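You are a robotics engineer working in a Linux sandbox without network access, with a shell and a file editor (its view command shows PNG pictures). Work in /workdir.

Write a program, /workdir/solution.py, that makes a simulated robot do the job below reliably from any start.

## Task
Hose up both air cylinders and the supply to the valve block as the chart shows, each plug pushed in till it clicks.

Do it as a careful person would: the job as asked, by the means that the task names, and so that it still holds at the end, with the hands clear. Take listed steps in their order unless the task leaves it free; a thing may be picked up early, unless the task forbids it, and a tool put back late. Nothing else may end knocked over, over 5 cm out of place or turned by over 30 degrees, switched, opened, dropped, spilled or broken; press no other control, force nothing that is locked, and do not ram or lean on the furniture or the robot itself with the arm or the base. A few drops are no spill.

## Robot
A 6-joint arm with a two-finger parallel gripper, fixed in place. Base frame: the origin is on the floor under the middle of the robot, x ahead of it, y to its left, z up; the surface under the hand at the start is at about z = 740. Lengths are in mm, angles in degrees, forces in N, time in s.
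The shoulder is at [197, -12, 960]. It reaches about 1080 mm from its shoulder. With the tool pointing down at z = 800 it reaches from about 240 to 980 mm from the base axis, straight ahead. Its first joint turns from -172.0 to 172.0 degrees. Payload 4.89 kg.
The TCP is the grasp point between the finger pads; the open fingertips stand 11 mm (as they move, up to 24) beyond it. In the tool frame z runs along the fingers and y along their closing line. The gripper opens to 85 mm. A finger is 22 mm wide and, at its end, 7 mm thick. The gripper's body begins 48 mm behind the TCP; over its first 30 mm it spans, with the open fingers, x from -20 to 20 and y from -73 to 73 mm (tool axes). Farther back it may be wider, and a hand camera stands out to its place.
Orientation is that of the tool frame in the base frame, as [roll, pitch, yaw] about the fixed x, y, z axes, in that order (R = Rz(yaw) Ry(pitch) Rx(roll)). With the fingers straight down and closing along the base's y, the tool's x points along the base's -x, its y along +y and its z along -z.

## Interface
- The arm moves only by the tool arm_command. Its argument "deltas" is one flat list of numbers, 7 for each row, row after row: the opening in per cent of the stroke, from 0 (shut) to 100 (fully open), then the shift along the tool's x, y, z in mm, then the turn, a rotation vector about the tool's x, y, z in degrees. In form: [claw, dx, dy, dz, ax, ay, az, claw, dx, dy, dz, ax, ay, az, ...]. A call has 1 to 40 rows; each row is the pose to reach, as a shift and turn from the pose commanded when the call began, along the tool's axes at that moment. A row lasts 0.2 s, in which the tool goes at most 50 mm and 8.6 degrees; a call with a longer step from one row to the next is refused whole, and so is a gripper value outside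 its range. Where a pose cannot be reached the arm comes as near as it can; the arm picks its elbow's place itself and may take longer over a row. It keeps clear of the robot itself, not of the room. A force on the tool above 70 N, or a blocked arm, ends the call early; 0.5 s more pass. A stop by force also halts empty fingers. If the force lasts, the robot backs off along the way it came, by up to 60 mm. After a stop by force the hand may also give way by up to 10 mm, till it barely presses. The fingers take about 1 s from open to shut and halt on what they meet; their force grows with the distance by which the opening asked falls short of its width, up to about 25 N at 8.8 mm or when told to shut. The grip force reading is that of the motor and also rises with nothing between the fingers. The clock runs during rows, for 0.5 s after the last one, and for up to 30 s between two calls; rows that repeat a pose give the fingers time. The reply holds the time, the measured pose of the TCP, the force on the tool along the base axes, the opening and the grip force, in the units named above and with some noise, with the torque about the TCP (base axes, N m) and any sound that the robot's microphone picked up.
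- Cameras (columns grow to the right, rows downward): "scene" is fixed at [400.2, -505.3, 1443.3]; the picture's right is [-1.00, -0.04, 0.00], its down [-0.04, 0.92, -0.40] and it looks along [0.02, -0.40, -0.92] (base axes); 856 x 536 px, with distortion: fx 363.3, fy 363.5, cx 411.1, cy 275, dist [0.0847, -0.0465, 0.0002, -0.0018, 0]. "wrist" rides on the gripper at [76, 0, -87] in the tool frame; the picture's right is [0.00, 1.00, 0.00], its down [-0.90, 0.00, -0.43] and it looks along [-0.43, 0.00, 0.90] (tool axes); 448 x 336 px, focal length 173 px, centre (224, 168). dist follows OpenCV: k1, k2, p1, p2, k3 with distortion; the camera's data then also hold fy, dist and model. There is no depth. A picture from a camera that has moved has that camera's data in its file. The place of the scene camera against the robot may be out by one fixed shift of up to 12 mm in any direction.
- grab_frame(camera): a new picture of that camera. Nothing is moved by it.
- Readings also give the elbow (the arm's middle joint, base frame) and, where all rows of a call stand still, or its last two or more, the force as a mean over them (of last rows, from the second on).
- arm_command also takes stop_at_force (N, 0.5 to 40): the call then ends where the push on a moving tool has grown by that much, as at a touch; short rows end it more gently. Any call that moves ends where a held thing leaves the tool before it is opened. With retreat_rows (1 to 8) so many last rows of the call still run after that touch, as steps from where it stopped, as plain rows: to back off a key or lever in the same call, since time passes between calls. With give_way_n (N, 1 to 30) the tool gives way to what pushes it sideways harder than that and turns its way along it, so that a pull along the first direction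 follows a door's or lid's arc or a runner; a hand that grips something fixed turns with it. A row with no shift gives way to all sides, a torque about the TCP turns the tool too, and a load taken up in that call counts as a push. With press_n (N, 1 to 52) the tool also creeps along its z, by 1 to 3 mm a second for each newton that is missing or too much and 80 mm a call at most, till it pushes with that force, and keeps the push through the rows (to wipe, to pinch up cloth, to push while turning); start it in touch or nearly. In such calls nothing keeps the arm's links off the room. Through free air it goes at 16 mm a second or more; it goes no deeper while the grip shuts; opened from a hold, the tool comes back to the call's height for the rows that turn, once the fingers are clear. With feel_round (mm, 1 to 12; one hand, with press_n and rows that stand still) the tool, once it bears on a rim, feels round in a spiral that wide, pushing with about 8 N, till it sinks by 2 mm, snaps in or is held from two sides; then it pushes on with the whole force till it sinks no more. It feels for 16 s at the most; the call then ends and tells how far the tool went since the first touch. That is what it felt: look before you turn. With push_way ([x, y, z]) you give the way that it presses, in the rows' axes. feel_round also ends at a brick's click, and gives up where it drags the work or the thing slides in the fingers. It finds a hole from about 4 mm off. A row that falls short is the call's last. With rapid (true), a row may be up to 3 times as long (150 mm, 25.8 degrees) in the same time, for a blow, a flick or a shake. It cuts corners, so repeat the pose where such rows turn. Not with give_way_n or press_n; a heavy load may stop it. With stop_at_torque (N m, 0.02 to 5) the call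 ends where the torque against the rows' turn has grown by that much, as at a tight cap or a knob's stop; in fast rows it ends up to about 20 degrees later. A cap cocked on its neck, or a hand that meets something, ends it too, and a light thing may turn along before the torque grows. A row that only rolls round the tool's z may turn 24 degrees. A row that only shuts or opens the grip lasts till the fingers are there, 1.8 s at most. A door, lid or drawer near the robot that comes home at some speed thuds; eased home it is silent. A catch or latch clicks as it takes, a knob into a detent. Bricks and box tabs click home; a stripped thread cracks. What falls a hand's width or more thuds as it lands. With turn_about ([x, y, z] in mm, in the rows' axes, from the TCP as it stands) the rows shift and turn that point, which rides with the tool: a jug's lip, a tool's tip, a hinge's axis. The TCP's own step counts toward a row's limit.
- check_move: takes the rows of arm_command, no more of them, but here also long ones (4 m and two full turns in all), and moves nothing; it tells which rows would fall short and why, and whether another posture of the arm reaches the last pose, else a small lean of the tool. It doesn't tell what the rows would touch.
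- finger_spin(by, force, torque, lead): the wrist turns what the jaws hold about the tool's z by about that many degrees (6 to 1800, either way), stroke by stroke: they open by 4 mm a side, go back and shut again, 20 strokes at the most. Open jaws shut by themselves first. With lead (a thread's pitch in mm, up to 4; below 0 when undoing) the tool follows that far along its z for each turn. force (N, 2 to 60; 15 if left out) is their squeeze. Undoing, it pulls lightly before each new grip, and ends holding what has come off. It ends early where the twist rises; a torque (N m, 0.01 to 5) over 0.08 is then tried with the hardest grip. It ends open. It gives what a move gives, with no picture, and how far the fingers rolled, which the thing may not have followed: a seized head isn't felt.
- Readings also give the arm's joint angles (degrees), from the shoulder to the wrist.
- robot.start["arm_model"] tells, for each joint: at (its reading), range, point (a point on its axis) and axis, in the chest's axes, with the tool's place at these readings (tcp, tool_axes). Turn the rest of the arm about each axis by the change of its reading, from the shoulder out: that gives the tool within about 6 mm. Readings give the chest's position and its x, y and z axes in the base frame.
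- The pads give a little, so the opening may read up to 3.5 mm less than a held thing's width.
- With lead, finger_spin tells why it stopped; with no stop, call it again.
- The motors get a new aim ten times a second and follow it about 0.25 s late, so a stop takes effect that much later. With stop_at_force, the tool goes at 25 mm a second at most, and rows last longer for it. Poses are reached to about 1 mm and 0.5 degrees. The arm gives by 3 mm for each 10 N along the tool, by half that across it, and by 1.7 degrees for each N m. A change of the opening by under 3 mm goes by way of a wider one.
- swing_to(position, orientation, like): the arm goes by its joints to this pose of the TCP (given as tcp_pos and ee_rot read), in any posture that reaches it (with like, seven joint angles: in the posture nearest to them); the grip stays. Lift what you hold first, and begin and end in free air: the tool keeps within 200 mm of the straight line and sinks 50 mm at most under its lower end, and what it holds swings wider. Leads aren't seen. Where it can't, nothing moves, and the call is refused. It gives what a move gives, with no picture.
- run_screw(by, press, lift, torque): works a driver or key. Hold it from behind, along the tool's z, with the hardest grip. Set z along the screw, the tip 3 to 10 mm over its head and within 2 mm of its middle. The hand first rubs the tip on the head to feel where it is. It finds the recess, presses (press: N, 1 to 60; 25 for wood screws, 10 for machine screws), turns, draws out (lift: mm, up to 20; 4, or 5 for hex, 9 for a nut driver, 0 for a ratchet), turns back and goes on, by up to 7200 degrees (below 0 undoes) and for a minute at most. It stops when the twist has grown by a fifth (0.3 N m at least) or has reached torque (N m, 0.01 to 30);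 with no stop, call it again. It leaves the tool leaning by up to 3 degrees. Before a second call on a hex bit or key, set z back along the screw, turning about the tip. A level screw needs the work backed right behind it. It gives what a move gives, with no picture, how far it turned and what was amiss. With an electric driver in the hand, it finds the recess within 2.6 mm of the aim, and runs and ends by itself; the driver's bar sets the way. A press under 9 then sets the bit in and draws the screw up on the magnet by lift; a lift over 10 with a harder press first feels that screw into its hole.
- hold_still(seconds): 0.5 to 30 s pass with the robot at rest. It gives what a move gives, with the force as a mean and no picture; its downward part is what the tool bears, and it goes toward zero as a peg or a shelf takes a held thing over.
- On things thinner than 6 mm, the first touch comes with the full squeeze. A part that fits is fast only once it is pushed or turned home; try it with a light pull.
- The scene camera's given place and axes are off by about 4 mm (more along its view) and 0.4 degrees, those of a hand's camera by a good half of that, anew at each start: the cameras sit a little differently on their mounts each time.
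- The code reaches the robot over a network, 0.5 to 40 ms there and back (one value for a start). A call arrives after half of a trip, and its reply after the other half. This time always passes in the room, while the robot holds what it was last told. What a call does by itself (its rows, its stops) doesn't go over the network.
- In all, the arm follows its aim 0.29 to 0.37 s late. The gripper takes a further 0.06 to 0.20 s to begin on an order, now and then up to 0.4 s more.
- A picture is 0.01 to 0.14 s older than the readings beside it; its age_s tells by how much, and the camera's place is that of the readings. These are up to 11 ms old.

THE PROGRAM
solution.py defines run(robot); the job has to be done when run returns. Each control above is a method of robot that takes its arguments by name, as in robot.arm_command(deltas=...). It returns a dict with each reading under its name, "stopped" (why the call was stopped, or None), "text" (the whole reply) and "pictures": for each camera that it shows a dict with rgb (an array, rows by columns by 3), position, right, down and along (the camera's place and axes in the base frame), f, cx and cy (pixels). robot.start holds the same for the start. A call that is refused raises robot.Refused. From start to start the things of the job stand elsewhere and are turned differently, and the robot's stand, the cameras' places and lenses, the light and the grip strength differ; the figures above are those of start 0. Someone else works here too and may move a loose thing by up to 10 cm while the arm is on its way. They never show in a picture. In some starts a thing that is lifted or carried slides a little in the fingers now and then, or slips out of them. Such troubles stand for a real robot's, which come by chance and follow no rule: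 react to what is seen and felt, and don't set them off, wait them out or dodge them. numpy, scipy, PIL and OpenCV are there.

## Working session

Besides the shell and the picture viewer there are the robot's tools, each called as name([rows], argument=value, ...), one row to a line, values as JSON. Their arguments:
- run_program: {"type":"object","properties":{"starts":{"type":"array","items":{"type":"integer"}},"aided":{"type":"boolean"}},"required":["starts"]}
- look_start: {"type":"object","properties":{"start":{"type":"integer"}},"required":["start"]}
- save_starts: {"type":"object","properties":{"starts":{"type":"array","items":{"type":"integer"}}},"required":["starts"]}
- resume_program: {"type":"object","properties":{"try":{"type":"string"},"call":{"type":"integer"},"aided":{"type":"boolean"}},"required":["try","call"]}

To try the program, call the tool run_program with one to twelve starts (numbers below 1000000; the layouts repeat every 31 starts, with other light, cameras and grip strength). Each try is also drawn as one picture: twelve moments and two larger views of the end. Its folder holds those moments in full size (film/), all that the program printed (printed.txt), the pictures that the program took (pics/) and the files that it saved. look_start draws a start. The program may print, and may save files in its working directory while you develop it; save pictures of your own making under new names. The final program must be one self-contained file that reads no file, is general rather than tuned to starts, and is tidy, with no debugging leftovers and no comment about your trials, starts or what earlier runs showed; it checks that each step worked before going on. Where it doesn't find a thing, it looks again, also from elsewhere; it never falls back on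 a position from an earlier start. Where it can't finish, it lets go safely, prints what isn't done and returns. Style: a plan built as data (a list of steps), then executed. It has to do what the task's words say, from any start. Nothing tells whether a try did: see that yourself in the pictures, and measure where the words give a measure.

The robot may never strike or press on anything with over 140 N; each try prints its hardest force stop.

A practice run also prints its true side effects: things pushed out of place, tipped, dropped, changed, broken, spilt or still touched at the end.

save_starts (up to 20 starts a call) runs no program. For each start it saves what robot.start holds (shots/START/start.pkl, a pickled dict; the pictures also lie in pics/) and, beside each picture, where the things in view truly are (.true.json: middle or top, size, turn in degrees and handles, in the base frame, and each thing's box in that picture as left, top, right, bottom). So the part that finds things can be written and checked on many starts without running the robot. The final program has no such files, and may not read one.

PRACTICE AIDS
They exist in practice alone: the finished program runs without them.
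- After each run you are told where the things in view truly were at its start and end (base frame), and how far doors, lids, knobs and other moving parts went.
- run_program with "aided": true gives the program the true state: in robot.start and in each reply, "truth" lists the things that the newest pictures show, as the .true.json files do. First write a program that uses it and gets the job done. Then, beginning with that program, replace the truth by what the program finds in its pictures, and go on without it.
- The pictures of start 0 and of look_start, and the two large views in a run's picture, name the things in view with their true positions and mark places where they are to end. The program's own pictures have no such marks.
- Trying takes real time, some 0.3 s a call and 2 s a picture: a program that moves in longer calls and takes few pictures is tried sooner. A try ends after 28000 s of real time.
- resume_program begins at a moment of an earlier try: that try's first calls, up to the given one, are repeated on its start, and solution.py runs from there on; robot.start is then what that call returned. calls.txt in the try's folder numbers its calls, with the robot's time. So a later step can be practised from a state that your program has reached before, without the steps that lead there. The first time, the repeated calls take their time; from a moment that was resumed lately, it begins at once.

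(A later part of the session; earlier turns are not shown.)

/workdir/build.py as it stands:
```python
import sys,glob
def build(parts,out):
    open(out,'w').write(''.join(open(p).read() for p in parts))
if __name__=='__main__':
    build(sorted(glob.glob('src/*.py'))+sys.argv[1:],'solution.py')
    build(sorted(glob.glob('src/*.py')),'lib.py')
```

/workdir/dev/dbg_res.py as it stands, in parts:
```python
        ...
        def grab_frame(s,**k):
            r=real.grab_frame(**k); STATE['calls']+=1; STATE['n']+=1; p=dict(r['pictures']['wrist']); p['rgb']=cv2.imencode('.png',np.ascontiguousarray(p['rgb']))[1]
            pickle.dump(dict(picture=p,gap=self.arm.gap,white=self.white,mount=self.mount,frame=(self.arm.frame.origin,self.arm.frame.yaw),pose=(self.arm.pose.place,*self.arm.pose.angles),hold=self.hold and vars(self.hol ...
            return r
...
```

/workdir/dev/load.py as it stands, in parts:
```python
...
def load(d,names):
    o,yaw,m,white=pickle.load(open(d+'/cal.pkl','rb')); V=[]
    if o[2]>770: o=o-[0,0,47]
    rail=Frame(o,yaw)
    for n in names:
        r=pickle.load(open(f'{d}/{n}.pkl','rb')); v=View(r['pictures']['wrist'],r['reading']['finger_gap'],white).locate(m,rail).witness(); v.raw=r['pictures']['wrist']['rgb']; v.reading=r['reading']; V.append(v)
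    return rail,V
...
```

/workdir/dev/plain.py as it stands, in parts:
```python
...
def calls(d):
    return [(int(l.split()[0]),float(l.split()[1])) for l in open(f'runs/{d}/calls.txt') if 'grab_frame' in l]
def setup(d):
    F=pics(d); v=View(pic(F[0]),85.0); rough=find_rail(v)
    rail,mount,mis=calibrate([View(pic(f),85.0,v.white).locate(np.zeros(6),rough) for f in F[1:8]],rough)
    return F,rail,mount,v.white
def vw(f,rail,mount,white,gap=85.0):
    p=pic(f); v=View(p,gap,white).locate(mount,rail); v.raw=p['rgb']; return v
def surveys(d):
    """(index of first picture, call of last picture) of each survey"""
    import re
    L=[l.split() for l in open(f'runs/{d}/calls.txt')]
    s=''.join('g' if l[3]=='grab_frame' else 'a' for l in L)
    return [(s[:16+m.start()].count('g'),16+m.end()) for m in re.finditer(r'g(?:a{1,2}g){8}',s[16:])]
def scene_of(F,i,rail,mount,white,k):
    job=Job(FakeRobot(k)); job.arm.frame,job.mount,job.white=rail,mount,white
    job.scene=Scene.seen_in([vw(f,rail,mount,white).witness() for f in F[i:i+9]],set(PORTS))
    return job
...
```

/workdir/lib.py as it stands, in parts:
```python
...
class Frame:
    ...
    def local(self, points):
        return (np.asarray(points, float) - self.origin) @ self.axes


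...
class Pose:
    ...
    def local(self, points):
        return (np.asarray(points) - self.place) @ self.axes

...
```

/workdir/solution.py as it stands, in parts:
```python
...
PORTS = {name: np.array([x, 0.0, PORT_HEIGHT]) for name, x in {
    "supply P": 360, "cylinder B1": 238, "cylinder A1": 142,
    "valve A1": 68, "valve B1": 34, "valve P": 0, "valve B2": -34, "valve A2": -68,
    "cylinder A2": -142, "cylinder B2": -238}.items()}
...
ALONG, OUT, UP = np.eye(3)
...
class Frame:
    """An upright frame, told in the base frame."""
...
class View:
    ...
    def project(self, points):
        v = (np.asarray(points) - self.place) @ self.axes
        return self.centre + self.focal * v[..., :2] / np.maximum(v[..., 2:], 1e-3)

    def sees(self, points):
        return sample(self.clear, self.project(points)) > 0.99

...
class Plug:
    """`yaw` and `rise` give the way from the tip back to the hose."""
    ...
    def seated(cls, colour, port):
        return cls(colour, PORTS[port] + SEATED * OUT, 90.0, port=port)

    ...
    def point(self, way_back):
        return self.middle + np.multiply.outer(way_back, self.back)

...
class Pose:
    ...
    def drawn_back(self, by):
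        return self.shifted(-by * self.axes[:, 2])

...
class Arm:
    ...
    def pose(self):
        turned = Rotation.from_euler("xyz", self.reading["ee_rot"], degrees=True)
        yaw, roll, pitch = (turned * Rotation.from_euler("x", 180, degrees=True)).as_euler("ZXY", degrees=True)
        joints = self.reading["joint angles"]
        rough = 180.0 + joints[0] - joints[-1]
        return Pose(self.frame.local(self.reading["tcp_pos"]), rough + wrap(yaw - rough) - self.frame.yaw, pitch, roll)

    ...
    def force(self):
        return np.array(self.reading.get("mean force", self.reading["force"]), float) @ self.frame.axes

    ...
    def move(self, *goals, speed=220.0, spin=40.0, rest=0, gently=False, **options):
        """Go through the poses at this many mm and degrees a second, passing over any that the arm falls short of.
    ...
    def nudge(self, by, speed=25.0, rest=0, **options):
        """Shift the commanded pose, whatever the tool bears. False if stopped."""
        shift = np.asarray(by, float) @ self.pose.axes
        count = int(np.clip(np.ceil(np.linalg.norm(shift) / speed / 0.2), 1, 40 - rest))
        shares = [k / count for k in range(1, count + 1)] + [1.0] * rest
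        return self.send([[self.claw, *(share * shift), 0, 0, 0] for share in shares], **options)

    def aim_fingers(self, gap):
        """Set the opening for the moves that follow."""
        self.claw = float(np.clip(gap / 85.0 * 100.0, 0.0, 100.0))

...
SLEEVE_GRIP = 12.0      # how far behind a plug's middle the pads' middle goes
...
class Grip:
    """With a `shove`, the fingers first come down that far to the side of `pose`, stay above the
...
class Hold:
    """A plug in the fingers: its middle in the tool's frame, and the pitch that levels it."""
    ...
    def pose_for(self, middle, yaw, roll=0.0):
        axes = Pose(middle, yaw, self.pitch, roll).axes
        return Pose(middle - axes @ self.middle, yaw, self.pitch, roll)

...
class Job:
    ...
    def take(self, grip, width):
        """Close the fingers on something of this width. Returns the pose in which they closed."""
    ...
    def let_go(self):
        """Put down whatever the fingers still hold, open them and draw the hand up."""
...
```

run_program(starts=[226,243,240,217,220,232,228,219,222,225,227,229], aided=false)

```text
start 226: the program ran to its end; ended at 1358 s after 773 calls; force stops 0; side effects: none; picture: runs/028_start226/film.png
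truly, at the start (base frame, mm): red air hose middle [545.0, -310.0, 743.0]; red hose plug middle [859.0, -311.0, 747.0], turned 3.0 degrees; red hose plug middle [230.0, -319.0, 747.0], turned 8.0 degrees; yellow air hose middle [547.0, -351.0, 746.0]; yellow hose plug middle [773.0, -393.0, 748.0], turned -102.0 degrees; yellow hose plug middle [319.0, -323.0, 747.0], turned 89.0 degrees; yellow air hose middle [407.0, -339.0, 745.0]; yellow hose plug middle [627.0, -280.0, 748.0], turned -70.0 degrees; yellow hose plug middle [178.0, -356.0, 747.0], turned 92.0 degrees; blue air hose middle [681.0, -433.0, 744.0]; blue hose plug middle [836.0, -393.0, 747.0], turned 22.0 degrees; blue hose plug middle [525.0, -470.0, 747.0], turned 16.0 degrees; blue air hose middle [175.0, -511.0, 744.0]; blue hose plug middle [328.0, -465.0, 747.0], turned 16.0 degrees; blue hose plug middle [21.0, -558.0, 747.0], turned 17.0 degrees
truly, at the end (base frame, mm): red air hose middle [622.0, -378.0, 761.0]; red hose plug middle [810.0, -518.0, 787.0], turned -2.0 degrees; red hose plug middle [450.0, -518.0, 787.0], turned 13.0 degrees; yellow air hose middle [586.0, -404.0, 766.0]; yellow hose plug middle [688.0, -517.0, 787.0], turned -179.0 degrees; yellow hose plug middle [484.0, -518.0, 787.0], turned 180.0 degrees; yellow air hose middle [314.0, -404.0, 768.0]; yellow hose plug middle [416.0, -518.0, 787.0], turned -180.0 degrees; yellow hose plug middle [212.0, -517.0, 787.0], turned 180.0 degrees; blue air hose middle [555.0, -429.0, 780.0]; blue hose plug middle [592.0, -517.0, 787.0], turned -57.0 degrees; blue hose plug middle [518.0, -517.0, 787.0], turned -77.0 degrees; blue air hose middle [347.0, -430.0, 778.0]; blue hose plug middle [308.0, -518.0, 787.0],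 turned -169.0 degrees; blue hose plug middle [382.0, -518.0, 787.0], turned 22.0 degrees
Setback with the yellow hose from valve B1 to cylinder B1: no plug of that hose is clearly in sight.
Setback with the red hose from valve P to supply P: it slipped out of the fingers.
Setback with the red hose from valve P to supply P: it slipped out of the fingers.
Setback with the red hose from valve P to supply P: no plug of that hose is clearly in sight.
All five hoses are plugged in at both ends.

start 243: the program ran to its end; ended at 1213 s after 699 calls; force stops 0; side effects: none; picture: runs/028_start243/film.png
truly, at the start (base frame, mm): red air hose middle [701.0, -303.0, 743.0]; red hose plug middle [1013.0, -266.0, 747.0], turned 9.0 degrees; red hose plug middle [388.0, -340.0, 747.0], turned 9.0 degrees; yellow air hose middle [621.0, -428.0, 746.0]; yellow hose plug middle [844.0, -372.0, 747.0], turned 16.0 degrees; yellow hose plug middle [395.0, -470.0, 747.0], turned 5.0 degrees; yellow air hose middle [610.0, -434.0, 744.0]; yellow hose plug middle [837.0, -471.0, 747.0], turned 0.0 degrees; yellow hose plug middle [385.0, -385.0, 747.0], turned -7.0 degrees; blue air hose middle [746.0, -430.0, 746.0]; blue hose plug middle [904.0, -407.0, 747.0], turned 7.0 degrees; blue hose plug middle [588.0, -457.0, 748.0], turned -169.0 degrees; blue air hose middle [398.0, -487.0, 744.0]; blue hose plug middle [558.0, -485.0, 747.0], turned 0.0 degrees; blue hose plug middle [238.0, -489.0, 747.0], turned 1.0 degrees
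truly, at the end (base frame, mm): red air hose middle [784.0, -379.0, 760.0]; red hose plug middle [600.0, -518.0, 786.0], turned -173.0 degrees; red hose plug middle [960.0, -518.0, 787.0], turned 179.0 degrees; yellow air hose middle [464.0, -405.0, 765.0]; yellow hose plug middle [362.0, -518.0, 787.0], turned -133.0 degrees; yellow hose plug middle [566.0, -518.0, 787.0], turned 175.0 degrees; yellow air hose middle [737.0, -405.0, 765.0]; yellow hose plug middle [634.0, -518.0, 787.0], turned -30.0 degrees; yellow hose plug middle [838.0, -518.0, 787.0], turned 168.0 degrees; blue air hose middle [704.0, -429.0, 778.0]; blue hose plug middle [742.0, -518.0, 787.0], turned -168.0 degrees; blue hose plug middle [668.0, -517.0, 787.0], turned 174.0 degrees; blue air hose middle [495.0, -430.0, 780.0]; blue hose plug middle [458.0, -518.0, 787.0], turned 146.0 degrees; blue hose plug middle [532.0, -518.0, 787.0], turned 77.0 degrees
Setback with the yellow hose from valve B1 to cylinder B1: it slipped out of the fingers.
Setback with the yellow hose from valve B2 to cylinder B2: something is in the fingers' way.
Setback with the yellow hose from valve B2 to cylinder B2: it slipped out of the fingers.
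All five hoses are plugged in at both ends.

start 240: the program ran to its end; ended at 1249 s after 689 calls; force stops 0; side effects: none; picture: runs/028_start240/film.png
truly, at the start (base frame, mm): red air hose middle [466.0, -280.0, 743.0]; red hose plug middle [781.0, -284.0, 747.0], turned 1.0 degrees; red hose plug middle [151.0, -275.0, 747.0], turned 1.0 degrees; yellow air hose middle [657.0, -334.0, 744.0]; yellow hose plug middle [887.0, -344.0, 747.0], turned 1.0 degrees; yellow hose plug middle [427.0, -324.0, 747.0], turned 0.0 degrees; yellow air hose middle [348.0, -466.0, 749.0]; yellow hose plug middle [478.0, -645.0, 748.0], turned 26.0 degrees; yellow hose plug middle [154.0, -357.0, 747.0], turned -108.0 degrees; blue air hose middle [726.0, -373.0, 744.0]; blue hose plug middle [886.0, -383.0, 747.0], turned -4.0 degrees; blue hose plug middle [567.0, -356.0, 747.0], turned -11.0 degrees; blue air hose middle [436.0, -471.0, 744.0]; blue hose plug middle [596.0, -472.0, 747.0], turned -2.0 degrees; blue hose plug middle [276.0, -471.0, 747.0], turned -3.0 degrees
truly, at the end (base frame, mm): red air hose middle [732.0, -378.0, 761.0]; red hose plug middle [910.0, -517.0, 787.0], turned 1.0 degrees; red hose plug middle [550.0, -518.0, 787.0], turned -2.0 degrees; yellow air hose middle [687.0, -405.0, 766.0]; yellow hose plug middle [788.0, -518.0, 787.0], turned -19.0 degrees; yellow hose plug middle [584.0, -518.0, 787.0], turned 172.0 degrees; yellow air hose middle [414.0, -405.0, 766.0]; yellow hose plug middle [516.0, -517.0, 787.0], turned -1.0 degrees; yellow hose plug middle [312.0, -518.0, 787.0], turned 1.0 degrees; blue air hose middle [444.0, -430.0, 780.0]; blue hose plug middle [482.0, -518.0, 787.0],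 turned -146.0 degrees; blue hose plug middle [408.0, -518.0, 787.0], turned -68.0 degrees; blue air hose middle [657.0, -430.0, 780.0]; blue hose plug middle [692.0, -518.0, 787.0], turned 178.0 degrees; blue hose plug middle [618.0, -518.0, 787.0], turned 165.0 degrees
Setback with the yellow hose from valve B2 to cylinder B2: the hose is caught.
Setback with the yellow hose from valve B2 to cylinder B2: it slipped out of the fingers.
Setback with the red hose from valve P to supply P: the plug did not go in.
All five hoses are plugged in at both ends.

start 217: the program ran to its end; ended at 1039 s after 579 calls; force stops 0; side effects: none; picture: runs/028_start217/film.png
truly, at the start (base frame, mm): red air hose middle [568.0, -346.0, 743.0]; red hose plug middle [883.0, -350.0, 747.0], turned 1.0 degrees; red hose plug middle [253.0, -342.0, 747.0], turned 1.0 degrees; yellow air hose middle [605.0, -377.0, 744.0]; yellow hose plug middle [834.0, -387.0, 747.0], turned 0.0 degrees; yellow hose plug middle [375.0, -366.0, 747.0], turned 0.0 degrees; yellow air hose middle [492.0, -470.0, 744.0]; yellow hose plug middle [717.0, -438.0, 747.0], turned 4.0 degrees; yellow hose plug middle [284.0, -559.0, 747.0], turned 43.0 degrees; blue air hose middle [699.0, -534.0, 744.0]; blue hose plug middle [859.0, -518.0, 747.0], turned 5.0 degrees; blue hose plug middle [540.0, -549.0, 747.0], turned 5.0 degrees; blue air hose middle [230.0, -596.0, 798.0]; blue hose plug middle [336.0, -688.0, 760.0], turned -22.0 degrees; blue hose plug middle [117.0, -501.0, 752.0], turned -76.0 degrees
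truly, at the end (base frame, mm): red air hose middle [683.0, -428.0, 760.0]; red hose plug middle [860.0, -568.0, 787.0], turned -1.0 degrees; red hose plug middle [500.0, -566.0, 787.0], turned 28.0 degrees; yellow air hose middle [364.0, -455.0, 765.0]; yellow hose plug middle [262.0, -567.0, 787.0], turned -22.0 degrees; yellow hose plug middle [466.0, -568.0, 787.0], turned 3.0 degrees; yellow air hose middle [636.0, -455.0, 764.0]; yellow hose plug middle [738.0, -568.0, 786.0], turned -10.0 degrees; yellow hose plug middle [534.0, -568.0, 787.0], turned 141.0 degrees; blue air hose middle [395.0, -480.0, 780.0]; blue hose plug middle [432.0, -568.0, 787.0], turned -1.0 degrees; blue hose plug middle [358.0, -568.0, 787.0], turned -180.0 degrees; blue air hose middle [606.0, -480.0, 785.0]; blue hose plug middle [642.0, -568.0, 787.0], turned 1.0 degrees; blue hose plug middle [568.0, -568.0, 787.0], turned -4.0 degrees
Setback with the blue hose from valve A1 to cylinder A1: something is in the fingers' way.
All five hoses are plugged in at both ends.

start 220: the program ran to its end; ended at 1077 s after 556 calls; force stops 0; side effects: none; picture: runs/028_start220/film.png
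truly, at the start (base frame, mm): red air hose middle [632.0, -405.0, 743.0]; red hose plug middle [946.0, -426.0, 747.0], turned -2.0 degrees; red hose plug middle [318.0, -383.0, 747.0], turned -2.0 degrees; yellow air hose middle [569.0, -482.0, 747.0]; yellow hose plug middle [794.0, -440.0, 748.0], turned 98.0 degrees; yellow hose plug middle [357.0, -564.0, 748.0], turned -63.0 degrees; yellow air hose middle [451.0, -460.0, 746.0]; yellow hose plug middle [674.0, -438.0, 748.0], turned 85.0 degrees; yellow hose plug middle [250.0, -560.0, 748.0], turned -54.0 degrees; blue air hose middle [661.0, -508.0, 745.0]; blue hose plug middle [820.0, -494.0, 749.0], turned 104.0 degrees; blue hose plug middle [501.0, -521.0, 749.0], turned -96.0 degrees; blue air hose middle [308.0, -499.0, 744.0]; blue hose plug middle [466.0, -526.0, 748.0], turned 39.0 degrees; blue hose plug middle [149.0, -487.0, 747.0], turned -4.0 degrees
truly, at the end (base frame, mm): red air hose middle [732.0, -428.0, 760.0]; red hose plug middle [550.0, -568.0, 786.0], turned -170.0 degrees; red hose plug middle [910.0, -567.0, 787.0], turned 179.0 degrees; yellow air hose middle [687.0, -456.0, 767.0]; yellow hose plug middle [788.0, -568.0, 787.0], turned 0.0 degrees; yellow hose plug middle [584.0, -567.0, 787.0], turned 1.0 degrees; yellow air hose middle [414.0, -455.0, 766.0]; yellow hose plug middle [516.0, -568.0, 787.0], turned -1.0 degrees; yellow hose plug middle [312.0, -567.0, 787.0], turned 1.0 degrees; blue air hose middle [653.0, -480.0, 786.0]; blue hose plug middle [692.0, -568.0, 787.0], turned 0.0 degrees; blue hose plug middle [618.0, -568.0, 787.0], turned 0.0 degrees; blue air hose middle [447.0, -480.0, 779.0]; blue hose plug middle [482.0, -568.0, 787.0], turned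 -178.0 degrees; blue hose plug middle [408.0, -568.0, 787.0], turned 71.0 degrees
All five hoses are plugged in at both ends.

start 232: the program ran to its end; ended at 1003 s after 571 calls; force stops 0; side effects: none; picture: runs/028_start232/film.png
truly, at the start (base frame, mm): red air hose middle [700.0, -287.0, 743.0]; red hose plug middle [1014.0, -268.0, 747.0], turned 6.0 degrees; red hose plug middle [385.0, -306.0, 747.0], turned 5.0 degrees; yellow air hose middle [575.0, -458.0, 745.0]; yellow hose plug middle [805.0, -462.0, 747.0], turned 5.0 degrees; yellow hose plug middle [350.0, -420.0, 748.0], turned 164.0 degrees; yellow air hose middle [603.0, -356.0, 744.0]; yellow hose plug middle [833.0, -367.0, 747.0], turned 3.0 degrees; yellow hose plug middle [374.0, -344.0, 747.0], turned 0.0 degrees; blue air hose middle [860.0, -473.0, 744.0]; blue hose plug middle [1018.0, -446.0, 747.0], turned 5.0 degrees; blue hose plug middle [702.0, -500.0, 747.0], turned 12.0 degrees; blue air hose middle [323.0, -464.0, 744.0]; blue hose plug middle [468.0, -397.0, 747.0], turned 25.0 degrees; blue hose plug middle [171.0, -513.0, 747.0], turned 11.0 degrees
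truly, at the end (base frame, mm): red air hose middle [783.0, -379.0, 761.0]; red hose plug middle [600.0, -518.0, 787.0], turned -175.0 degrees; red hose plug middle [960.0, -518.0, 787.0], turned -180.0 degrees; yellow air hose middle [464.0, -405.0, 764.0]; yellow hose plug middle [362.0, -518.0, 787.0], turned -11.0 degrees; yellow hose plug middle [566.0, -518.0, 787.0], turned 112.0 degrees; yellow air hose middle [738.0, -405.0, 765.0]; yellow hose plug middle [838.0, -517.0, 787.0], turned -3.0 degrees; yellow hose plug middle [634.0, -518.0, 787.0], turned 39.0 degrees; blue air hose middle [705.0, -430.0, 782.0]; blue hose plug middle [742.0, -517.0, 787.0], turned 1.0 degrees; blue hose plug middle [668.0, -517.0, 787.0], turned 0.0 degrees; blue air hose middle [497.0, -430.0, 779.0]; blue hose plug middle [532.0, -518.0, 787.0], turned -179.0 degrees; blue hose plug middle [458.0, -518.0, 787.0], turned 24.0 degrees
All five hoses are plugged in at both ends.

start 228: the program ran to its end; ended at 1074 s after 615 calls; force stops 0; side effects: none; picture: runs/028_start228/film.png
truly, at the start (base frame, mm): red air hose middle [627.0, -276.0, 743.0]; red hose plug middle [942.0, -289.0, 747.0], turned 0.0 degrees; red hose plug middle [312.0, -263.0, 747.0], turned -1.0 degrees; yellow air hose middle [778.0, -355.0, 744.0]; yellow hose plug middle [1008.0, -350.0, 747.0], turned 8.0 degrees; yellow hose plug middle [548.0, -361.0, 747.0], turned 4.0 degrees; yellow air hose middle [586.0, -384.0, 744.0]; yellow hose plug middle [816.0, -379.0, 747.0], turned 7.0 degrees; yellow hose plug middle [356.0, -389.0, 747.0], turned 4.0 degrees; blue air hose middle [817.0, -419.0, 744.0]; blue hose plug middle [976.0, -403.0, 747.0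], turned 5.0 degrees; blue hose plug middle [658.0, -434.0, 747.0], turned 5.0 degrees; blue air hose middle [427.0, -474.0, 744.0]; blue hose plug middle [586.0, -493.0, 747.0], turned -7.0 degrees; blue hose plug middle [268.0, -456.0, 747.0], turned -7.0 degrees
truly, at the end (base frame, mm): red air hose middle [783.0, -378.0, 760.0]; red hose plug middle [960.0, -517.0, 787.0], turned -2.0 degrees; red hose plug middle [600.0, -518.0, 787.0], turned 12.0 degrees; yellow air hose middle [464.0, -405.0, 764.0]; yellow hose plug middle [362.0, -518.0, 786.0], turned -10.0 degrees; yellow hose plug middle [566.0, -518.0, 787.0], turned 8.0 degrees; yellow air hose middle [736.0, -405.0, 765.0]; yellow hose plug middle [634.0, -518.0, 787.0], turned -108.0 degrees; yellow hose plug middle [838.0, -518.0, 787.0], turned 162.0 degrees; blue air hose middle [705.0, -430.0, 780.0]; blue hose plug middle [668.0, -517.0, 787.0], turned -35.0 degrees; blue hose plug middle [742.0, -518.0, 787.0], turned 172.0 degrees; blue air hose middle [497.0, -429.0, 779.0]; blue hose plug middle [532.0, -518.0, 787.0], turned 140.0 degrees; blue hose plug middle [458.0, -517.0, 787.0], turned 59.0 degrees; hose chart middle [648.0, -722.0, 873.0], turned -179.0 degrees
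Setback with the blue hose from valve A1 to cylinder A1: something is in the fingers' way.
Setback with the red hose from valve P to supply P: something is in the fingers' way.
All five hoses are plugged in at both ends.

start 219: the program ran to its end; ended at 1252 s after 700 calls; force stops 0; side effects: none; picture: runs/028_start219/film.png
truly, at the start (base frame, mm): red air hose middle [536.0, -359.0, 743.0]; red hose plug middle [851.0, -369.0, 747.0], turned 5.0 degrees; red hose plug middle [221.0, -349.0, 747.0], turned -1.0 degrees; yellow air hose middle [668.0, -463.0, 744.0]; yellow hose plug middle [898.0, -476.0, 747.0], turned 3.0 degrees; yellow hose plug middle [439.0, -450.0, 747.0], turned 0.0 degrees; yellow air hose middle [466.0, -386.0, 745.0]; yellow hose plug middle [693.0, -351.0, 748.0], turned -169.0 degrees; yellow hose plug middle [238.0, -413.0, 747.0], turned 9.0 degrees; blue air hose middle [530.0, -517.0, 744.0]; blue hose plug middle [690.0, -504.0, 747.0], turned 4.0 degrees; blue hose plug middle [371.0, -529.0, 747.0], turned 4.0 degrees; blue air hose middle [206.0, -500.0, 744.0]; blue hose plug middle [365.0, -481.0, 747.0], turned 6.0 degrees; blue hose plug middle [47.0, -519.0, 747.0], turned 6.0 degrees
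truly, at the end (base frame, mm): red air hose middle [631.0, -428.0, 761.0]; red hose plug middle [810.0, -567.0, 787.0], turned -14.0 degrees; red hose plug middle [450.0, -568.0, 787.0], turned 165.0 degrees; yellow air hose middle [586.0, -455.0, 765.0]; yellow hose plug middle [688.0, -568.0, 787.0], turned -69.0 degrees; yellow hose plug middle [484.0, -568.0, 787.0], turned 171.0 degrees; yellow air hose middle [314.0, -455.0, 766.0]; yellow hose plug middle [416.0, -568.0, 787.0], turned -163.0 degrees; yellow hose plug middle [212.0, -568.0, 787.0], turned 11.0 degrees; blue air hose middle [555.0, -479.0, 783.0]; blue hose plug middle [592.0, -568.0, 787.0], turned -62.0 degrees; blue hose plug middle [518.0, -568.0, 787.0], turned 179.0 degrees; blue air hose middle [345.0, -480.0, 778.0]; blue hose plug middle [382.0, -568.0, 787.0], turned -176.0 degrees; blue hose plug middle [308.0, -567.0, 786.0], turned 172.0 degrees
Setback with the blue hose from valve A1 to cylinder A1: the plug did not go in.
Setback with the yellow hose from valve B1 to cylinder B1: it slipped out of the fingers.
All five hoses are plugged in at both ends.

start 222: the program ran to its end; ended at 1001 s after 559 calls; force stops 0; side effects: none; picture: runs/028_start222/film.png
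truly, at the start (base frame, mm): red air hose middle [500.0, -319.0, 743.0]; red hose plug middle [815.0, -319.0, 747.0], turned 2.0 degrees; red hose plug middle [185.0, -319.0, 747.0], turned 2.0 degrees; yellow air hose middle [572.0, -366.0, 744.0]; yellow hose plug middle [802.0, -376.0, 747.0], turned 4.0 degrees; yellow hose plug middle [342.0, -355.0, 747.0], turned 0.0 degrees; yellow air hose middle [491.0, -501.0, 744.0]; yellow hose plug middle [717.0, -461.0, 747.0], turned 16.0 degrees; yellow hose plug middle [265.0, -542.0, 747.0], turned 14.0 degrees; blue air hose middle [657.0, -530.0, 744.0]; blue hose plug middle [817.0, -532.0, 747.0], turned 0.0 degrees; blue hose plug middle [497.0, -527.0, 747.0], turned 1.0 degrees; blue air hose middle [310.0, -421.0, 744.0]; blue hose plug middle [463.0, -469.0, 747.0], turned -16.0 degrees; blue hose plug middle [158.0, -373.0, 747.0], turned -15.0 degrees
truly, at the end (base frame, mm): red air hose middle [632.0, -428.0, 761.0]; red hose plug middle [810.0, -567.0, 787.0], turned -11.0 degrees; red hose plug middle [450.0, -568.0, 787.0], turned 178.0 degrees; yellow air hose middle [314.0, -455.0, 766.0]; yellow hose plug middle [212.0, -568.0, 787.0], turned -38.0 degrees; yellow hose plug middle [416.0, -567.0, 787.0], turned 5.0 degrees; yellow air hose middle [586.0, -455.0, 766.0]; yellow hose plug middle [688.0, -568.0, 787.0], turned -104.0 degrees; yellow hose plug middle [484.0, -568.0, 787.0], turned 175.0 degrees; blue air hose middle [557.0, -480.0, 779.0]; blue hose plug middle [592.0, -568.0, 787.0], turned 161.0 degrees; blue hose plug middle [518.0, -568.0, 787.0], turned 4.0 degrees; blue air hose middle [345.0, -479.0, 779.0]; blue hose plug middle [382.0, -567.0, 787.0], turned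 -5.0 degrees; blue hose plug middle [308.0, -568.0, 787.0], turned 36.0 degrees
Setback with the yellow hose from valve B2 to cylinder B2: it slipped out of the fingers.
All five hoses are plugged in at both ends.

start 225: the program ran to its end; ended at 983 s after 547 calls; force stops 0; side effects: none; picture: runs/028_start225/film.png
truly, at the start (base frame, mm): red air hose middle [399.0, -319.0, 743.0]; red hose plug middle [714.0, -304.0, 747.0], turned 5.0 degrees; red hose plug middle [84.0, -334.0, 747.0], turned 5.0 degrees; yellow air hose middle [559.0, -438.0, 744.0]; yellow hose plug middle [783.0, -388.0, 747.0], turned 13.0 degrees; yellow hose plug middle [334.0, -488.0, 747.0], turned 14.0 degrees; yellow air hose middle [373.0, -397.0, 744.0]; yellow hose plug middle [603.0, -388.0, 747.0], turned 4.0 degrees; yellow hose plug middle [143.0, -406.0, 747.0], turned 4.0 degrees; blue air hose middle [760.0, -449.0, 744.0]; blue hose plug middle [920.0, -453.0, 747.0], turned 0.0 degrees; blue hose plug middle [600.0, -444.0, 747.0], turned 2.0 degrees; blue air hose middle [271.0, -464.0, 744.0]; blue hose plug middle [431.0, -457.0, 747.0], turned -22.0 degrees; blue hose plug middle [111.0, -471.0, 747.0], turned 3.0 degrees
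truly, at the end (base frame, mm): red air hose middle [682.0, -378.0, 761.0]; red hose plug middle [860.0, -518.0, 787.0], turned -5.0 degrees; red hose plug middle [500.0, -518.0, 787.0], turned -15.0 degrees; yellow air hose middle [637.0, -405.0, 764.0]; yellow hose plug middle [738.0, -518.0, 787.0], turned -171.0 degrees; yellow hose plug middle [534.0, -517.0, 786.0], turned 164.0 degrees; yellow air hose middle [364.0, -405.0, 765.0]; yellow hose plug middle [466.0, -518.0, 787.0], turned -173.0 degrees; yellow hose plug middle [262.0, -517.0, 787.0], turned 167.0 degrees; blue air hose middle [395.0, -430.0, 779.0]; blue hose plug middle [432.0, -518.0, 787.0], turned -65.0 degrees; blue hose plug middle [358.0, -518.0, 787.0], turned 2.0 degrees; blue air hose middle [607.0, -430.0, 779.0]; blue hose plug middle [642.0, -518.0, 787.0], turned -179.0 degrees; blue hose plug middle [568.0, -518.0, 787.0], turned 174.0 degrees
All five hoses are plugged in at both ends.

start 227: the program ran to its end; ended at 1268 s after 740 calls; force stops 0; side effects: none; picture: runs/028_start227/film.png
truly, at the start (base frame, mm): red air hose middle [507.0, -353.0, 743.0]; red hose plug middle [820.0, -392.0, 747.0], turned -5.0 degrees; red hose plug middle [194.0, -314.0, 747.0], turned -5.0 degrees; yellow air hose middle [464.0, -520.0, 744.0]; yellow hose plug middle [694.0, -524.0, 747.0], turned -1.0 degrees; yellow hose plug middle [235.0, -511.0, 747.0], turned 2.0 degrees; yellow air hose middle [293.0, -438.0, 744.0]; yellow hose plug middle [523.0, -447.0, 747.0], turned 4.0 degrees; yellow hose plug middle [64.0, -430.0, 747.0], turned 1.0 degrees; blue air hose middle [638.0, -482.0, 744.0]; blue hose plug middle [797.0, -461.0, 747.0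], turned 11.0 degrees; blue hose plug middle [479.0, -488.0, 747.0], turned -5.0 degrees; blue air hose middle [161.0, -483.0, 744.0]; blue hose plug middle [320.0, -496.0, 747.0], turned -6.0 degrees; blue hose plug middle [1.0, -469.0, 747.0], turned -4.0 degrees
truly, at the end (base frame, mm): red air hose middle [581.0, -428.0, 761.0]; red hose plug middle [760.0, -568.0, 787.0], turned -95.0 degrees; red hose plug middle [400.0, -568.0, 787.0], turned 173.0 degrees; yellow air hose middle [263.0, -455.0, 765.0]; yellow hose plug middle [162.0, -568.0, 787.0], turned -95.0 degrees; yellow hose plug middle [366.0, -568.0, 787.0], turned 2.0 degrees; yellow air hose middle [536.0, -455.0, 767.0]; yellow hose plug middle [434.0, -568.0, 787.0], turned 142.0 degrees; yellow hose plug middle [638.0, -568.0, 787.0], turned 94.0 degrees; blue air hose middle [504.0, -479.0, 780.0]; blue hose plug middle [542.0, -567.0, 787.0], turned 177.0 degrees; blue hose plug middle [468.0, -567.0, 787.0], turned 179.0 degrees; blue air hose middle [297.0, -480.0, 778.0]; blue hose plug middle [258.0, -568.0, 787.0], turned -134.0 degrees; blue hose plug middle [332.0, -568.0, 787.0], turned 8.0 degrees; hose chart middle [380.0, -776.0, 873.0], turned 180.0 degrees
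Setback with the blue hose from valve A1 to cylinder A1: something is in the fingers' way.
Setback with the yellow hose from valve B2 to cylinder B2: no plug of that hose is clearly in sight.
Setback with the yellow hose from valve B2 to cylinder B2: something is in the fingers' way.
Setback with the yellow hose from valve B2 to cylinder B2: something is in the fingers' way.
All five hoses are plugged in at both ends.

start 229: the program ran to its end; ended at 916 s after 495 calls; force stops 0; side effects: none; picture: runs/028_start229/film.png
truly, at the start (base frame, mm): red air hose middle [470.0, -323.0, 743.0]; red hose plug middle [785.0, -312.0, 747.0], turned 4.0 degrees; red hose plug middle [155.0, -335.0, 747.0], turned 4.0 degrees; yellow air hose middle [592.0, -377.0, 744.0]; yellow hose plug middle [821.0, -397.0, 747.0], turned -1.0 degrees; yellow hose plug middle [362.0, -357.0, 747.0], turned -3.0 degrees; yellow air hose middle [437.0, -409.0, 744.0]; yellow hose plug middle [666.0, -407.0, 747.0], turned 10.0 degrees; yellow hose plug middle [211.0, -372.0, 747.0], turned -13.0 degrees; blue air hose middle [636.0, -512.0, 744.0]; blue hose plug middle [793.0, -480.0, 747.0], turned 11.0 degrees; blue hose plug middle [479.0, -544.0, 747.0], turned 11.0 degrees; blue air hose middle [251.0, -456.0, 744.0]; blue hose plug middle [406.0, -493.0, 747.0], turned -8.0 degrees; blue hose plug middle [97.0, -411.0, 747.0], turned -15.0 degrees
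truly, at the end (base frame, mm): red air hose middle [631.0, -428.0, 761.0]; red hose plug middle [810.0, -568.0, 787.0], turned -2.0 degrees; red hose plug middle [450.0, -568.0, 787.0], turned 82.0 degrees; yellow air hose middle [314.0, -455.0, 765.0]; yellow hose plug middle [416.0, -568.0, 787.0], turned -176.0 degrees; yellow hose plug middle [212.0, -568.0, 787.0], turned 143.0 degrees; yellow air hose middle [586.0, -455.0, 765.0]; yellow hose plug middle [688.0, -568.0, 787.0], turned -136.0 degrees; yellow hose plug middle [484.0, -568.0, 787.0], turned 174.0 degrees; blue air hose middle [557.0, -480.0, 780.0]; blue hose plug middle [518.0, -568.0, 787.0], turned -19.0 degrees; blue hose plug middle [592.0, -568.0, 787.0], turned -109.0 degrees; blue air hose middle [347.0, -480.0, 780.0]; blue hose plug middle [308.0, -568.0, 787.0], turned -94.0 degrees; blue hose plug middle [382.0, -568.0, 787.0], turned -5.0 degrees
All five hoses are plugged in at both ends.
```

```bash
cd /workdir; export PYTHONPATH=$PYTHONPATH:/workdir/dev:/workdir; cp -r src src_028; cp solution.py solution_028.py; python3 - <<'E'
from plain import *
d='028_start217'; F,rail,mount,white=setup(d); S=surveys(d); print(rail,S)
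for n in (-2,-1):
    job=scene_of(F,S[n][0],rail,mount,white,0)
    print([(p.port,round(p.middle[1],1)) for e in job.scene.fitted.values() for p in e])
L=[l.split() for l in open(f'runs/{d}/calls.txt')]
print(' '.join('%s:%s%s'%(l[0],l[1],'G' if l[3]=='grab_frame' else '') for l in L[S[-2][1]-1:]))
C=calls(d); ims=[]
for f,(c,t) in zip(F,C):
    if S[-2][1]<c<S[-1][1]-17: print(c,vw(f,rail,mount,white,15).place)
for f in F[S[-1][0]:]:
    v=vw(f,rail,mount,white); 
    if np.linalg.norm(v.place-PORTS['valve P'])<330 and v.sees(PORTS['valve P']+15*OUT):
        x,y=np.int32(v.project(PORTS['valve P']+10*OUT)); im=cv2.resize(np.ascontiguousarray(v.raw[max(0,y-30):y+30,max(0,x-65):x+65,::-1]),(780,360),interpolation=cv2.INTER_CUBIC); ims.append(im)
print(len(ims)); cv2.imwrite('v/a.png',np.vstack(ims[:3]))
E
```

```text
Frame(origin=array([ 500. , -577.5,  739.4]), yaw=np.float64(0.005281418482190878)) [(8, 34), (22, 89), (34, 117), (47, 162), (60, 211), (69, 239), (82, 283), (95, 331), (108, 374), (122, 435), (135, 480), (149, 536), (162, 578)]
[('valve A1', np.float64(9.9)), ('cylinder A1', np.float64(9.8)), ('valve A2', np.float64(9.4)), ('cylinder A2', np.float64(9.2)), ('valve B1', np.float64(10.4)), ('cylinder B1', np.float64(10.5)), ('valve B2', np.float64(10.2)), ('cylinder B2', np.float64(10.9)), ('supply P', np.float64(10.5))]
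[('valve A1', np.float64(9.5)), ('cylinder A1', np.float64(9.8)), ('valve A2', np.float64(9.4)), ('cylinder A2', np.float64(9.1)), ('valve B1', np.float64(10.2)), ('cylinder B1', np.float64(10.9)), ('valve B2', np.float64(11.0)), ('cylinder B2', np.float64(11.0)), ('valve P', np.float64(12.1)), ('supply P', np.float64(10.6))]
536:962.1G 537:972.3 538:972.3G 539:974.4 540:974.4G 541:976.2 542:976.2G 543:977.7 544:978.6 545:980.2 546:981.5 547:990.1 548:992.8 549:992.8G 550:996.2 551:997.5 552:998.3 553:999.1 554:1001.6 555:1003.0 556:1004.5 557:1005.7 558:1006.8 559:1008.4 560:1009.7 561:1012.5 562:1012.5G 563:1014.9 564:1014.9G 565:1017.0 566:1017.0G 567:1019.5 568:1019.5G 569:1021.5 570:1021.5G 571:1023.6 572:1023.6G 573:1025.8 574:1025.8G 575:1027.7 576:1027.7G 577:1029.8 578:1029.9G 579:1039.4
538 [-73.4 145.5 211.6]
540 [-86.2 297.8 211.9]
542 [-67.2 221.  169.2]
549 [ -0.7 180.1 190.6]
2
```

View /workdir/v/a.png

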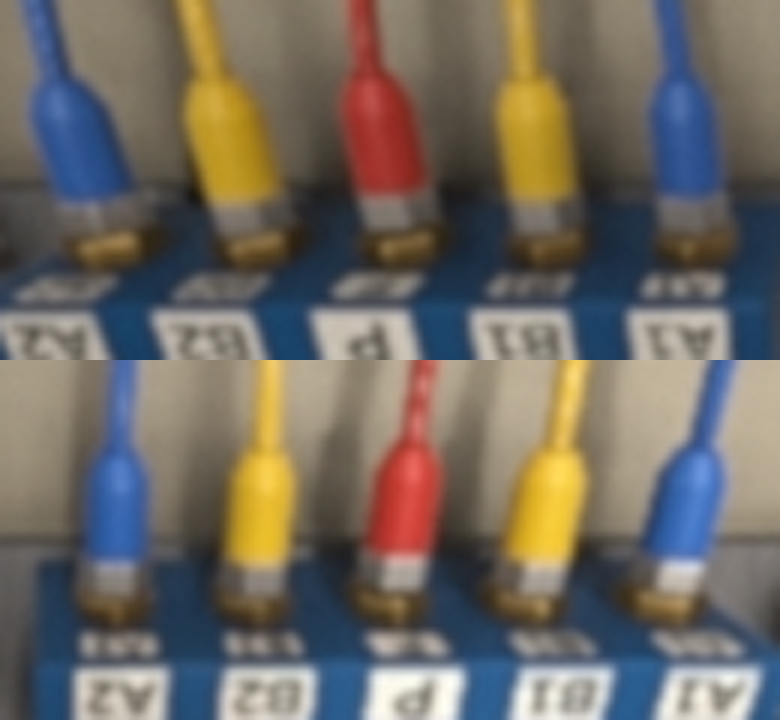

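```bash
cd /workdir && export PYTHONPATH=$PYTHONPATH:/workdir/dev:/workdir; python3 - <<'E'
from plain import *
F,rail,mount,white=setup('028_start217')
open('dev/probe.py','w').write('''

def run(robot):
    job=Job(robot); arm=job.arm; arm.frame=Frame(np.array(%r),%r)
    for colour,port,out in (('red','valve P',0.5),('yellow','valve B1',-1.0)):
        plug=Plug.seated(colour,port); plug.middle=plug.point(out)
        hold=Hold(colour,np.array([-SLEEVE_GRIP,0.0,16.5]),0.0)
        grip=Grip(hold.pose_for(plug.middle,90.0,0.0),26.0,0.0,np.zeros(3))
        arm.aim_fingers(26.0); arm.move(grip.pose.drawn_back(110)); p0=job.take(grip,15.0).place
        def say(tag):
            heard=[l for l in arm.reading['text'].splitlines() if l.startswith('heard')]
            return '%%.1f/%%.0fN%%s'%%((arm.pose.place-p0)[1],arm.force[1],heard or '')
        row=[]
        for _ in range(12):
            arm.nudge(1.5*OUT,rest=2); row.append(say('pull'))
            if arm.force[1]<-14 or (arm.pose.place-p0)[1]>6: break
        print(port,'pull',*row); row=[]
        for _ in range(20):
            arm.nudge(-2*OUT,rest=2); row.append(say('push'))
            if arm.force[1]>24: break
        print(port,'push',*row)
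        arm.nudge(arm.force[1]/2.5*OUT,rest=2); job.let_go()
'''%(rail.origin.tolist(),float(rail.yaw)))
E
python3 build.py dev/probe.py
```

```text
(no output)
```

resume_program(try="028_start217", call=579)

```text
start 217: the program ran to its end; ended at 1107 s after 53 calls; force stops 0; side effects: none; picture: runs/029_start217/film.png
truly, at the start (base frame, mm): red air hose middle [568.0, -346.0, 743.0]; red hose plug middle [883.0, -350.0, 747.0], turned 1.0 degrees; red hose plug middle [253.0, -342.0, 747.0], turned 1.0 degrees; yellow air hose middle [605.0, -377.0, 744.0]; yellow hose plug middle [834.0, -387.0, 747.0], turned 0.0 degrees; yellow hose plug middle [375.0, -366.0, 747.0], turned 0.0 degrees; yellow air hose middle [492.0, -470.0, 744.0]; yellow hose plug middle [717.0, -438.0, 747.0], turned 4.0 degrees; yellow hose plug middle [284.0, -559.0, 747.0], turned 43.0 degrees; blue air hose middle [699.0, -534.0, 744.0]; blue hose plug middle [859.0, -518.0, 747.0], turned 5.0 degrees; blue hose plug middle [540.0, -549.0, 747.0], turned 5.0 degrees; blue air hose middle [230.0, -596.0, 798.0]; blue hose plug middle [336.0, -688.0, 760.0], turned -22.0 degrees; blue hose plug middle [117.0, -501.0, 752.0], turned -76.0 degrees
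truly, at the end (base frame, mm): red air hose middle [682.0, -429.0, 760.0]; red hose plug middle [860.0, -568.0, 787.0], turned -1.0 degrees; red hose plug middle [500.0, -568.0, 787.0], turned 37.0 degrees; yellow air hose middle [364.0, -455.0, 765.0]; yellow hose plug middle [262.0, -567.0, 787.0], turned -22.0 degrees; yellow hose plug middle [466.0, -568.0, 787.0], turned 4.0 degrees; yellow air hose middle [636.0, -455.0, 764.0]; yellow hose plug middle [738.0, -568.0, 787.0], turned -10.0 degrees; yellow hose plug middle [534.0, -568.0, 786.0], turned 143.0 degrees; blue air hose middle [395.0, -480.0, 780.0]; blue hose plug middle [432.0, -568.0, 787.0], turned -1.0 degrees; blue hose plug middle [358.0, -568.0, 787.0], turned -180.0 degrees; blue air hose middle [606.0, -480.0, 785.0]; blue hose plug middle [642.0, -568.0, 787.0], turned 1.0 degrees; blue hose plug middle [568.0, -568.0, 787.0], turned -5.0 degrees; hose chart middle [631.0, -879.0, 873.0], turned 173.0 degrees
valve P pull 0.2/-4N 0.2/-8N 1.3/-10N 2.3/-10N 5.2/-4N 7.0/-3N
valve P push 7.0/-0N 5.7/3N 4.8/5N 3.5/9N 2.6/12N -0.0/10N -1.7/11N -1.9/18N -2.2/21N -3.6/22N -4.6/26N
valve B1 pull 0.0/-5N 0.2/-10N 1.5/-10N 2.7/-10N 5.5/-9N 8.1/-3N
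valve B1 push 7.8/3N 6.2/4N 5.1/7N 4.4/11N 1.9/12N -0.1/11N -0.5/12N -0.7/19N -1.8/21N -2.7/23N -2.9/27N
```

```bash
cd /workdir && export PYTHONPATH=$PYTHONPATH:/workdir/dev:/workdir; python3 -c "
import json,glob
t=json.load(open(sorted(glob.glob('shots/0/pics/*wrist.true.json'))[0])); print(str(t)[:500])"; python3 - <<'E'
s=open('dev/probe.py').read()
s=s.replace("""            return '%.1f/%.0fN%s'%((arm.pose.place-p0)[1],arm.force[1],heard or '')
""","""            T=robot.grab_frame(camera='wrist')['truth']; T=T if isinstance(T,list) else T.get('things',T)
            P=[arm.frame.local(t.get('middle',t.get('top'))) for t in T if 'plug' in str(t.get('name',t))]
            y=min(P,key=lambda p:np.linalg.norm(p-plug.middle))[1]
            return '[tcp %.1f plug %.1f %.0fN gap %.1f%s]'%((arm.pose.place-p0)[1],y,arm.force[1],arm.gap,heard or '')
""").replace("        row=[]\n        for _ in range(12):","        row=[say('0')]\n        for _ in range(12):")
open('dev/probe.py','w').write(s)
E
python3 build.py dev/probe.py
```

```text
{'time_s': 0.0, 'things': [{'name': 'red air hose', 'centre': [568.0, -346.0, 743.0], 'corners': [[858.0, -350.0, 747.0], [858.0, -350.0, 747.0], [278.0, -343.0, 747.0], [278.0, -343.0, 747.0]], 'top_z': 747.0, 'box': [259, 172, 282, 297]}, {'name': 'red hose plug', 'centre': [883.0, -350.0, 747.0], 'size': [15.0, 17.0, 50.0], 'yaw': 1.0, 'tilt': 90, 'foot_top_z': [740.0, 755.0]}, {'name': 'red hose plug', 'centre': [253.0, -342.0, 747.0], 'size': [15.0, 17.0, 50.0], 'yaw': 1.0, 'tilt': 90, 'foo
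```

resume_program(try="028_start217", call=579, aided=true)

```text
start 217: the program ran to its end; ended at 1103 s after 81 calls; force stops 0; side effects: none; picture: runs/030_start217/film.png
truly, at the start (base frame, mm): red air hose middle [568.0, -346.0, 743.0]; red hose plug middle [883.0, -350.0, 747.0], turned 1.0 degrees; red hose plug middle [253.0, -342.0, 747.0], turned 1.0 degrees; yellow air hose middle [605.0, -377.0, 744.0]; yellow hose plug middle [834.0, -387.0, 747.0], turned 0.0 degrees; yellow hose plug middle [375.0, -366.0, 747.0], turned 0.0 degrees; yellow air hose middle [492.0, -470.0, 744.0]; yellow hose plug middle [717.0, -438.0, 747.0], turned 4.0 degrees; yellow hose plug middle [284.0, -559.0, 747.0], turned 43.0 degrees; blue air hose middle [699.0, -534.0, 744.0]; blue hose plug middle [859.0, -518.0, 747.0], turned 5.0 degrees; blue hose plug middle [540.0, -549.0, 747.0], turned 5.0 degrees; blue air hose middle [230.0, -596.0, 798.0]; blue hose plug middle [336.0, -688.0, 760.0], turned -22.0 degrees; blue hose plug middle [117.0, -501.0, 752.0], turned -76.0 degrees
truly, at the end (base frame, mm): red air hose middle [682.0, -429.0, 760.0]; red hose plug middle [860.0, -568.0, 787.0], turned -1.0 degrees; red hose plug middle [500.0, -568.0, 787.0], turned 30.0 degrees; yellow air hose middle [364.0, -455.0, 765.0]; yellow hose plug middle [262.0, -567.0, 787.0], turned -22.0 degrees; yellow hose plug middle [466.0, -568.0, 787.0], turned 3.0 degrees; yellow air hose middle [636.0, -455.0, 765.0]; yellow hose plug middle [738.0, -568.0, 787.0], turned -10.0 degrees; yellow hose plug middle [534.0, -568.0, 787.0], turned 155.0 degrees; blue air hose middle [395.0, -480.0, 780.0]; blue hose plug middle [432.0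, -568.0, 787.0], turned -1.0 degrees; blue hose plug middle [358.0, -568.0, 787.0], turned -180.0 degrees; blue air hose middle [606.0, -480.0, 785.0]; blue hose plug middle [642.0, -568.0, 787.0], turned 1.0 degrees; blue hose plug middle [568.0, -568.0, 787.0], turned -4.0 degrees; hose chart middle [631.0, -879.0, 873.0], turned 173.0 degrees
valve P pull [tcp 0.2 plug nan 0N gap 14.6] [tcp 0.2 plug nan -2N gap 14.6] [tcp 0.3 plug nan -6N gap 14.6] [tcp 1.3 plug nan -10N gap 14.6] [tcp 4.6 plug nan -5N gap 14.6] [tcp 6.7 plug nan -3N gap 14.6]
valve P push [tcp 6.5 plug nan 3N gap 14.6] [tcp 5.2 plug nan 4N gap 14.6] [tcp 4.4 plug nan 7N gap 14.6] [tcp 3.6 plug nan 10N gap 14.6] [tcp 2.5 plug nan 14N gap 14.6] [tcp -0.8 plug nan 10N gap 14.6] [tcp -1.5 plug nan 14N gap 14.6] [tcp -1.6 plug nan 19N gap 14.6] [tcp -3.0 plug nan 22N gap 14.6] [tcp -4.2 plug nan 25N gap 14.6]
valve B1 pull [tcp 0.1 plug nan 0N gap 14.9] [tcp 0.1 plug nan -4N gap 14.9] [tcp 0.2 plug nan -8N gap 14.9] [tcp 1.1 plug nan -10N gap 14.9] [tcp 2.4 plug nan -10N gap 14.9] [tcp 3.5 plug nan -10N gap 14.9] [tcp 8.1 plug nan -3N gap 14.9]
valve B1 push [tcp 7.8 plug nan 3N gap 14.9] [tcp 6.4 plug nan 4N gap 14.9] [tcp 5.6 plug nan 7N gap 14.9] [tcp 4.6 plug nan 10N gap 14.9] [tcp 2.4 plug nan 12N gap 14.9] [tcp 0.4 plug nan 10N gap 14.9] [tcp -0.1 plug nan 16N gap 14.9] [tcp -0.4 plug nan 21N gap 14.9] [tcp -2.2 plug nan 22N gap 14.9] [tcp -2.8 plug nan 25N gap 14.9]
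```

```bash
cd /workdir && sed -i "s/t.get('middle',t.get('top'))/t['centre']/; s/'\[tcp %.1f plug %.1f %.0fN gap %.1f%s\]'%((arm.pose.place-p0)\[1\],y,arm.force\[1\],arm.gap,/'[tcp %.1f plug %.1f %.0fN%s]'%((arm.pose.place-p0)[1],y,arm.force[1],/" dev/probe.py && grep -n "centre\|tcp %" dev/probe.py && python3 build.py dev/probe.py
```

```text
13:            P=[arm.frame.local(t['centre']) for t in T if 'plug' in str(t.get('name',t))]
15:            return '[tcp %.1f plug %.1f %.0fN%s]'%((arm.pose.place-p0)[1],y,arm.force[1],heard or '')
```

resume_program(try="028_start217", call=579, aided=true)

```text
start 217: the program ran to its end; ended at 1100 s after 78 calls; force stops 0; side effects: none; picture: runs/031_start217/film.png
truly, at the start (base frame, mm): red air hose middle [568.0, -346.0, 743.0]; red hose plug middle [883.0, -350.0, 747.0], turned 1.0 degrees; red hose plug middle [253.0, -342.0, 747.0], turned 1.0 degrees; yellow air hose middle [605.0, -377.0, 744.0]; yellow hose plug middle [834.0, -387.0, 747.0], turned 0.0 degrees; yellow hose plug middle [375.0, -366.0, 747.0], turned 0.0 degrees; yellow air hose middle [492.0, -470.0, 744.0]; yellow hose plug middle [717.0, -438.0, 747.0], turned 4.0 degrees; yellow hose plug middle [284.0, -559.0, 747.0], turned 43.0 degrees; blue air hose middle [699.0, -534.0, 744.0]; blue hose plug middle [859.0, -518.0, 747.0], turned 5.0 degrees; blue hose plug middle [540.0, -549.0, 747.0], turned 5.0 degrees; blue air hose middle [230.0, -596.0, 798.0]; blue hose plug middle [336.0, -688.0, 760.0], turned -22.0 degrees; blue hose plug middle [117.0, -501.0, 752.0], turned -76.0 degrees
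truly, at the end (base frame, mm): red air hose middle [682.0, -429.0, 760.0]; red hose plug middle [860.0, -568.0, 787.0], turned -1.0 degrees; red hose plug middle [500.0, -568.0, 787.0], turned 32.0 degrees; yellow air hose middle [364.0, -455.0, 765.0]; yellow hose plug middle [262.0, -567.0, 787.0], turned -22.0 degrees; yellow hose plug middle [466.0, -568.0, 787.0], turned 3.0 degrees; yellow air hose middle [636.0, -455.0, 765.0]; yellow hose plug middle [738.0, -568.0, 787.0], turned -10.0 degrees; yellow hose plug middle [534.0, -568.0, 787.0], turned 169.0 degrees; blue air hose middle [395.0, -480.0, 780.0]; blue hose plug middle [432.0, -568.0, 787.0], turned -1.0 degrees; blue hose plug middle [358.0, -568.0, 787.0], turned -180.0 degrees; blue air hose middle [606.0, -480.0, 785.0]; blue hose plug middle [642.0, -568.0, 787.0], turned 1.0 degrees; blue hose plug middle [568.0, -568.0, 787.0], turned -4.0 degrees; hose chart middle [631.0, -879.0, 873.0], turned 173.0 degrees
valve P pull [tcp 0.2 plug 11.5 0N] [tcp 0.2 plug 11.5 -2N] [tcp 0.3 plug 11.5 -6N] [tcp 1.3 plug 12.5 -10N] [tcp 4.6 plug 15.5 -5N] [tcp 6.5 plug 17.5 -3N]
valve P push [tcp 6.2 plug 17.5 3N] [tcp 5.0 plug 15.5 5N] [tcp 4.2 plug 15.5 7N] [tcp 3.4 plug 14.5 11N] [tcp 1.1 plug 12.5 12N] [tcp -1.0 plug 9.5 10N] [tcp -1.5 plug 9.5 14N] [tcp -1.7 plug 9.5 20N] [tcp -3.0 plug 9.5 22N] [tcp -4.1 plug 9.5 25N]
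valve B1 pull [tcp -0.1 plug 9.5 0N] [tcp -0.1 plug 9.5 -2N] [tcp 0.0 plug 9.5 -8N] [tcp 1.7 plug 11.5 -10N] [tcp 3.4 plug 13.5 -10N] [tcp 6.8 plug 16.5 -3N]
valve B1 push [tcp 6.7 plug 16.5 1N] [tcp 6.0 plug 15.5 5N] [tcp 4.9 plug 14.5 8N] [tcp 4.1 plug 14.5 11N] [tcp 1.7 plug 11.5 11N] [tcp -0.4 plug 9.5 10N] [tcp -0.6 plug 9.5 15N] [tcp -0.8 plug 9.5 21N] [tcp -2.0 plug 9.5 22N] [tcp -2.9 plug 9.5 27N]
```

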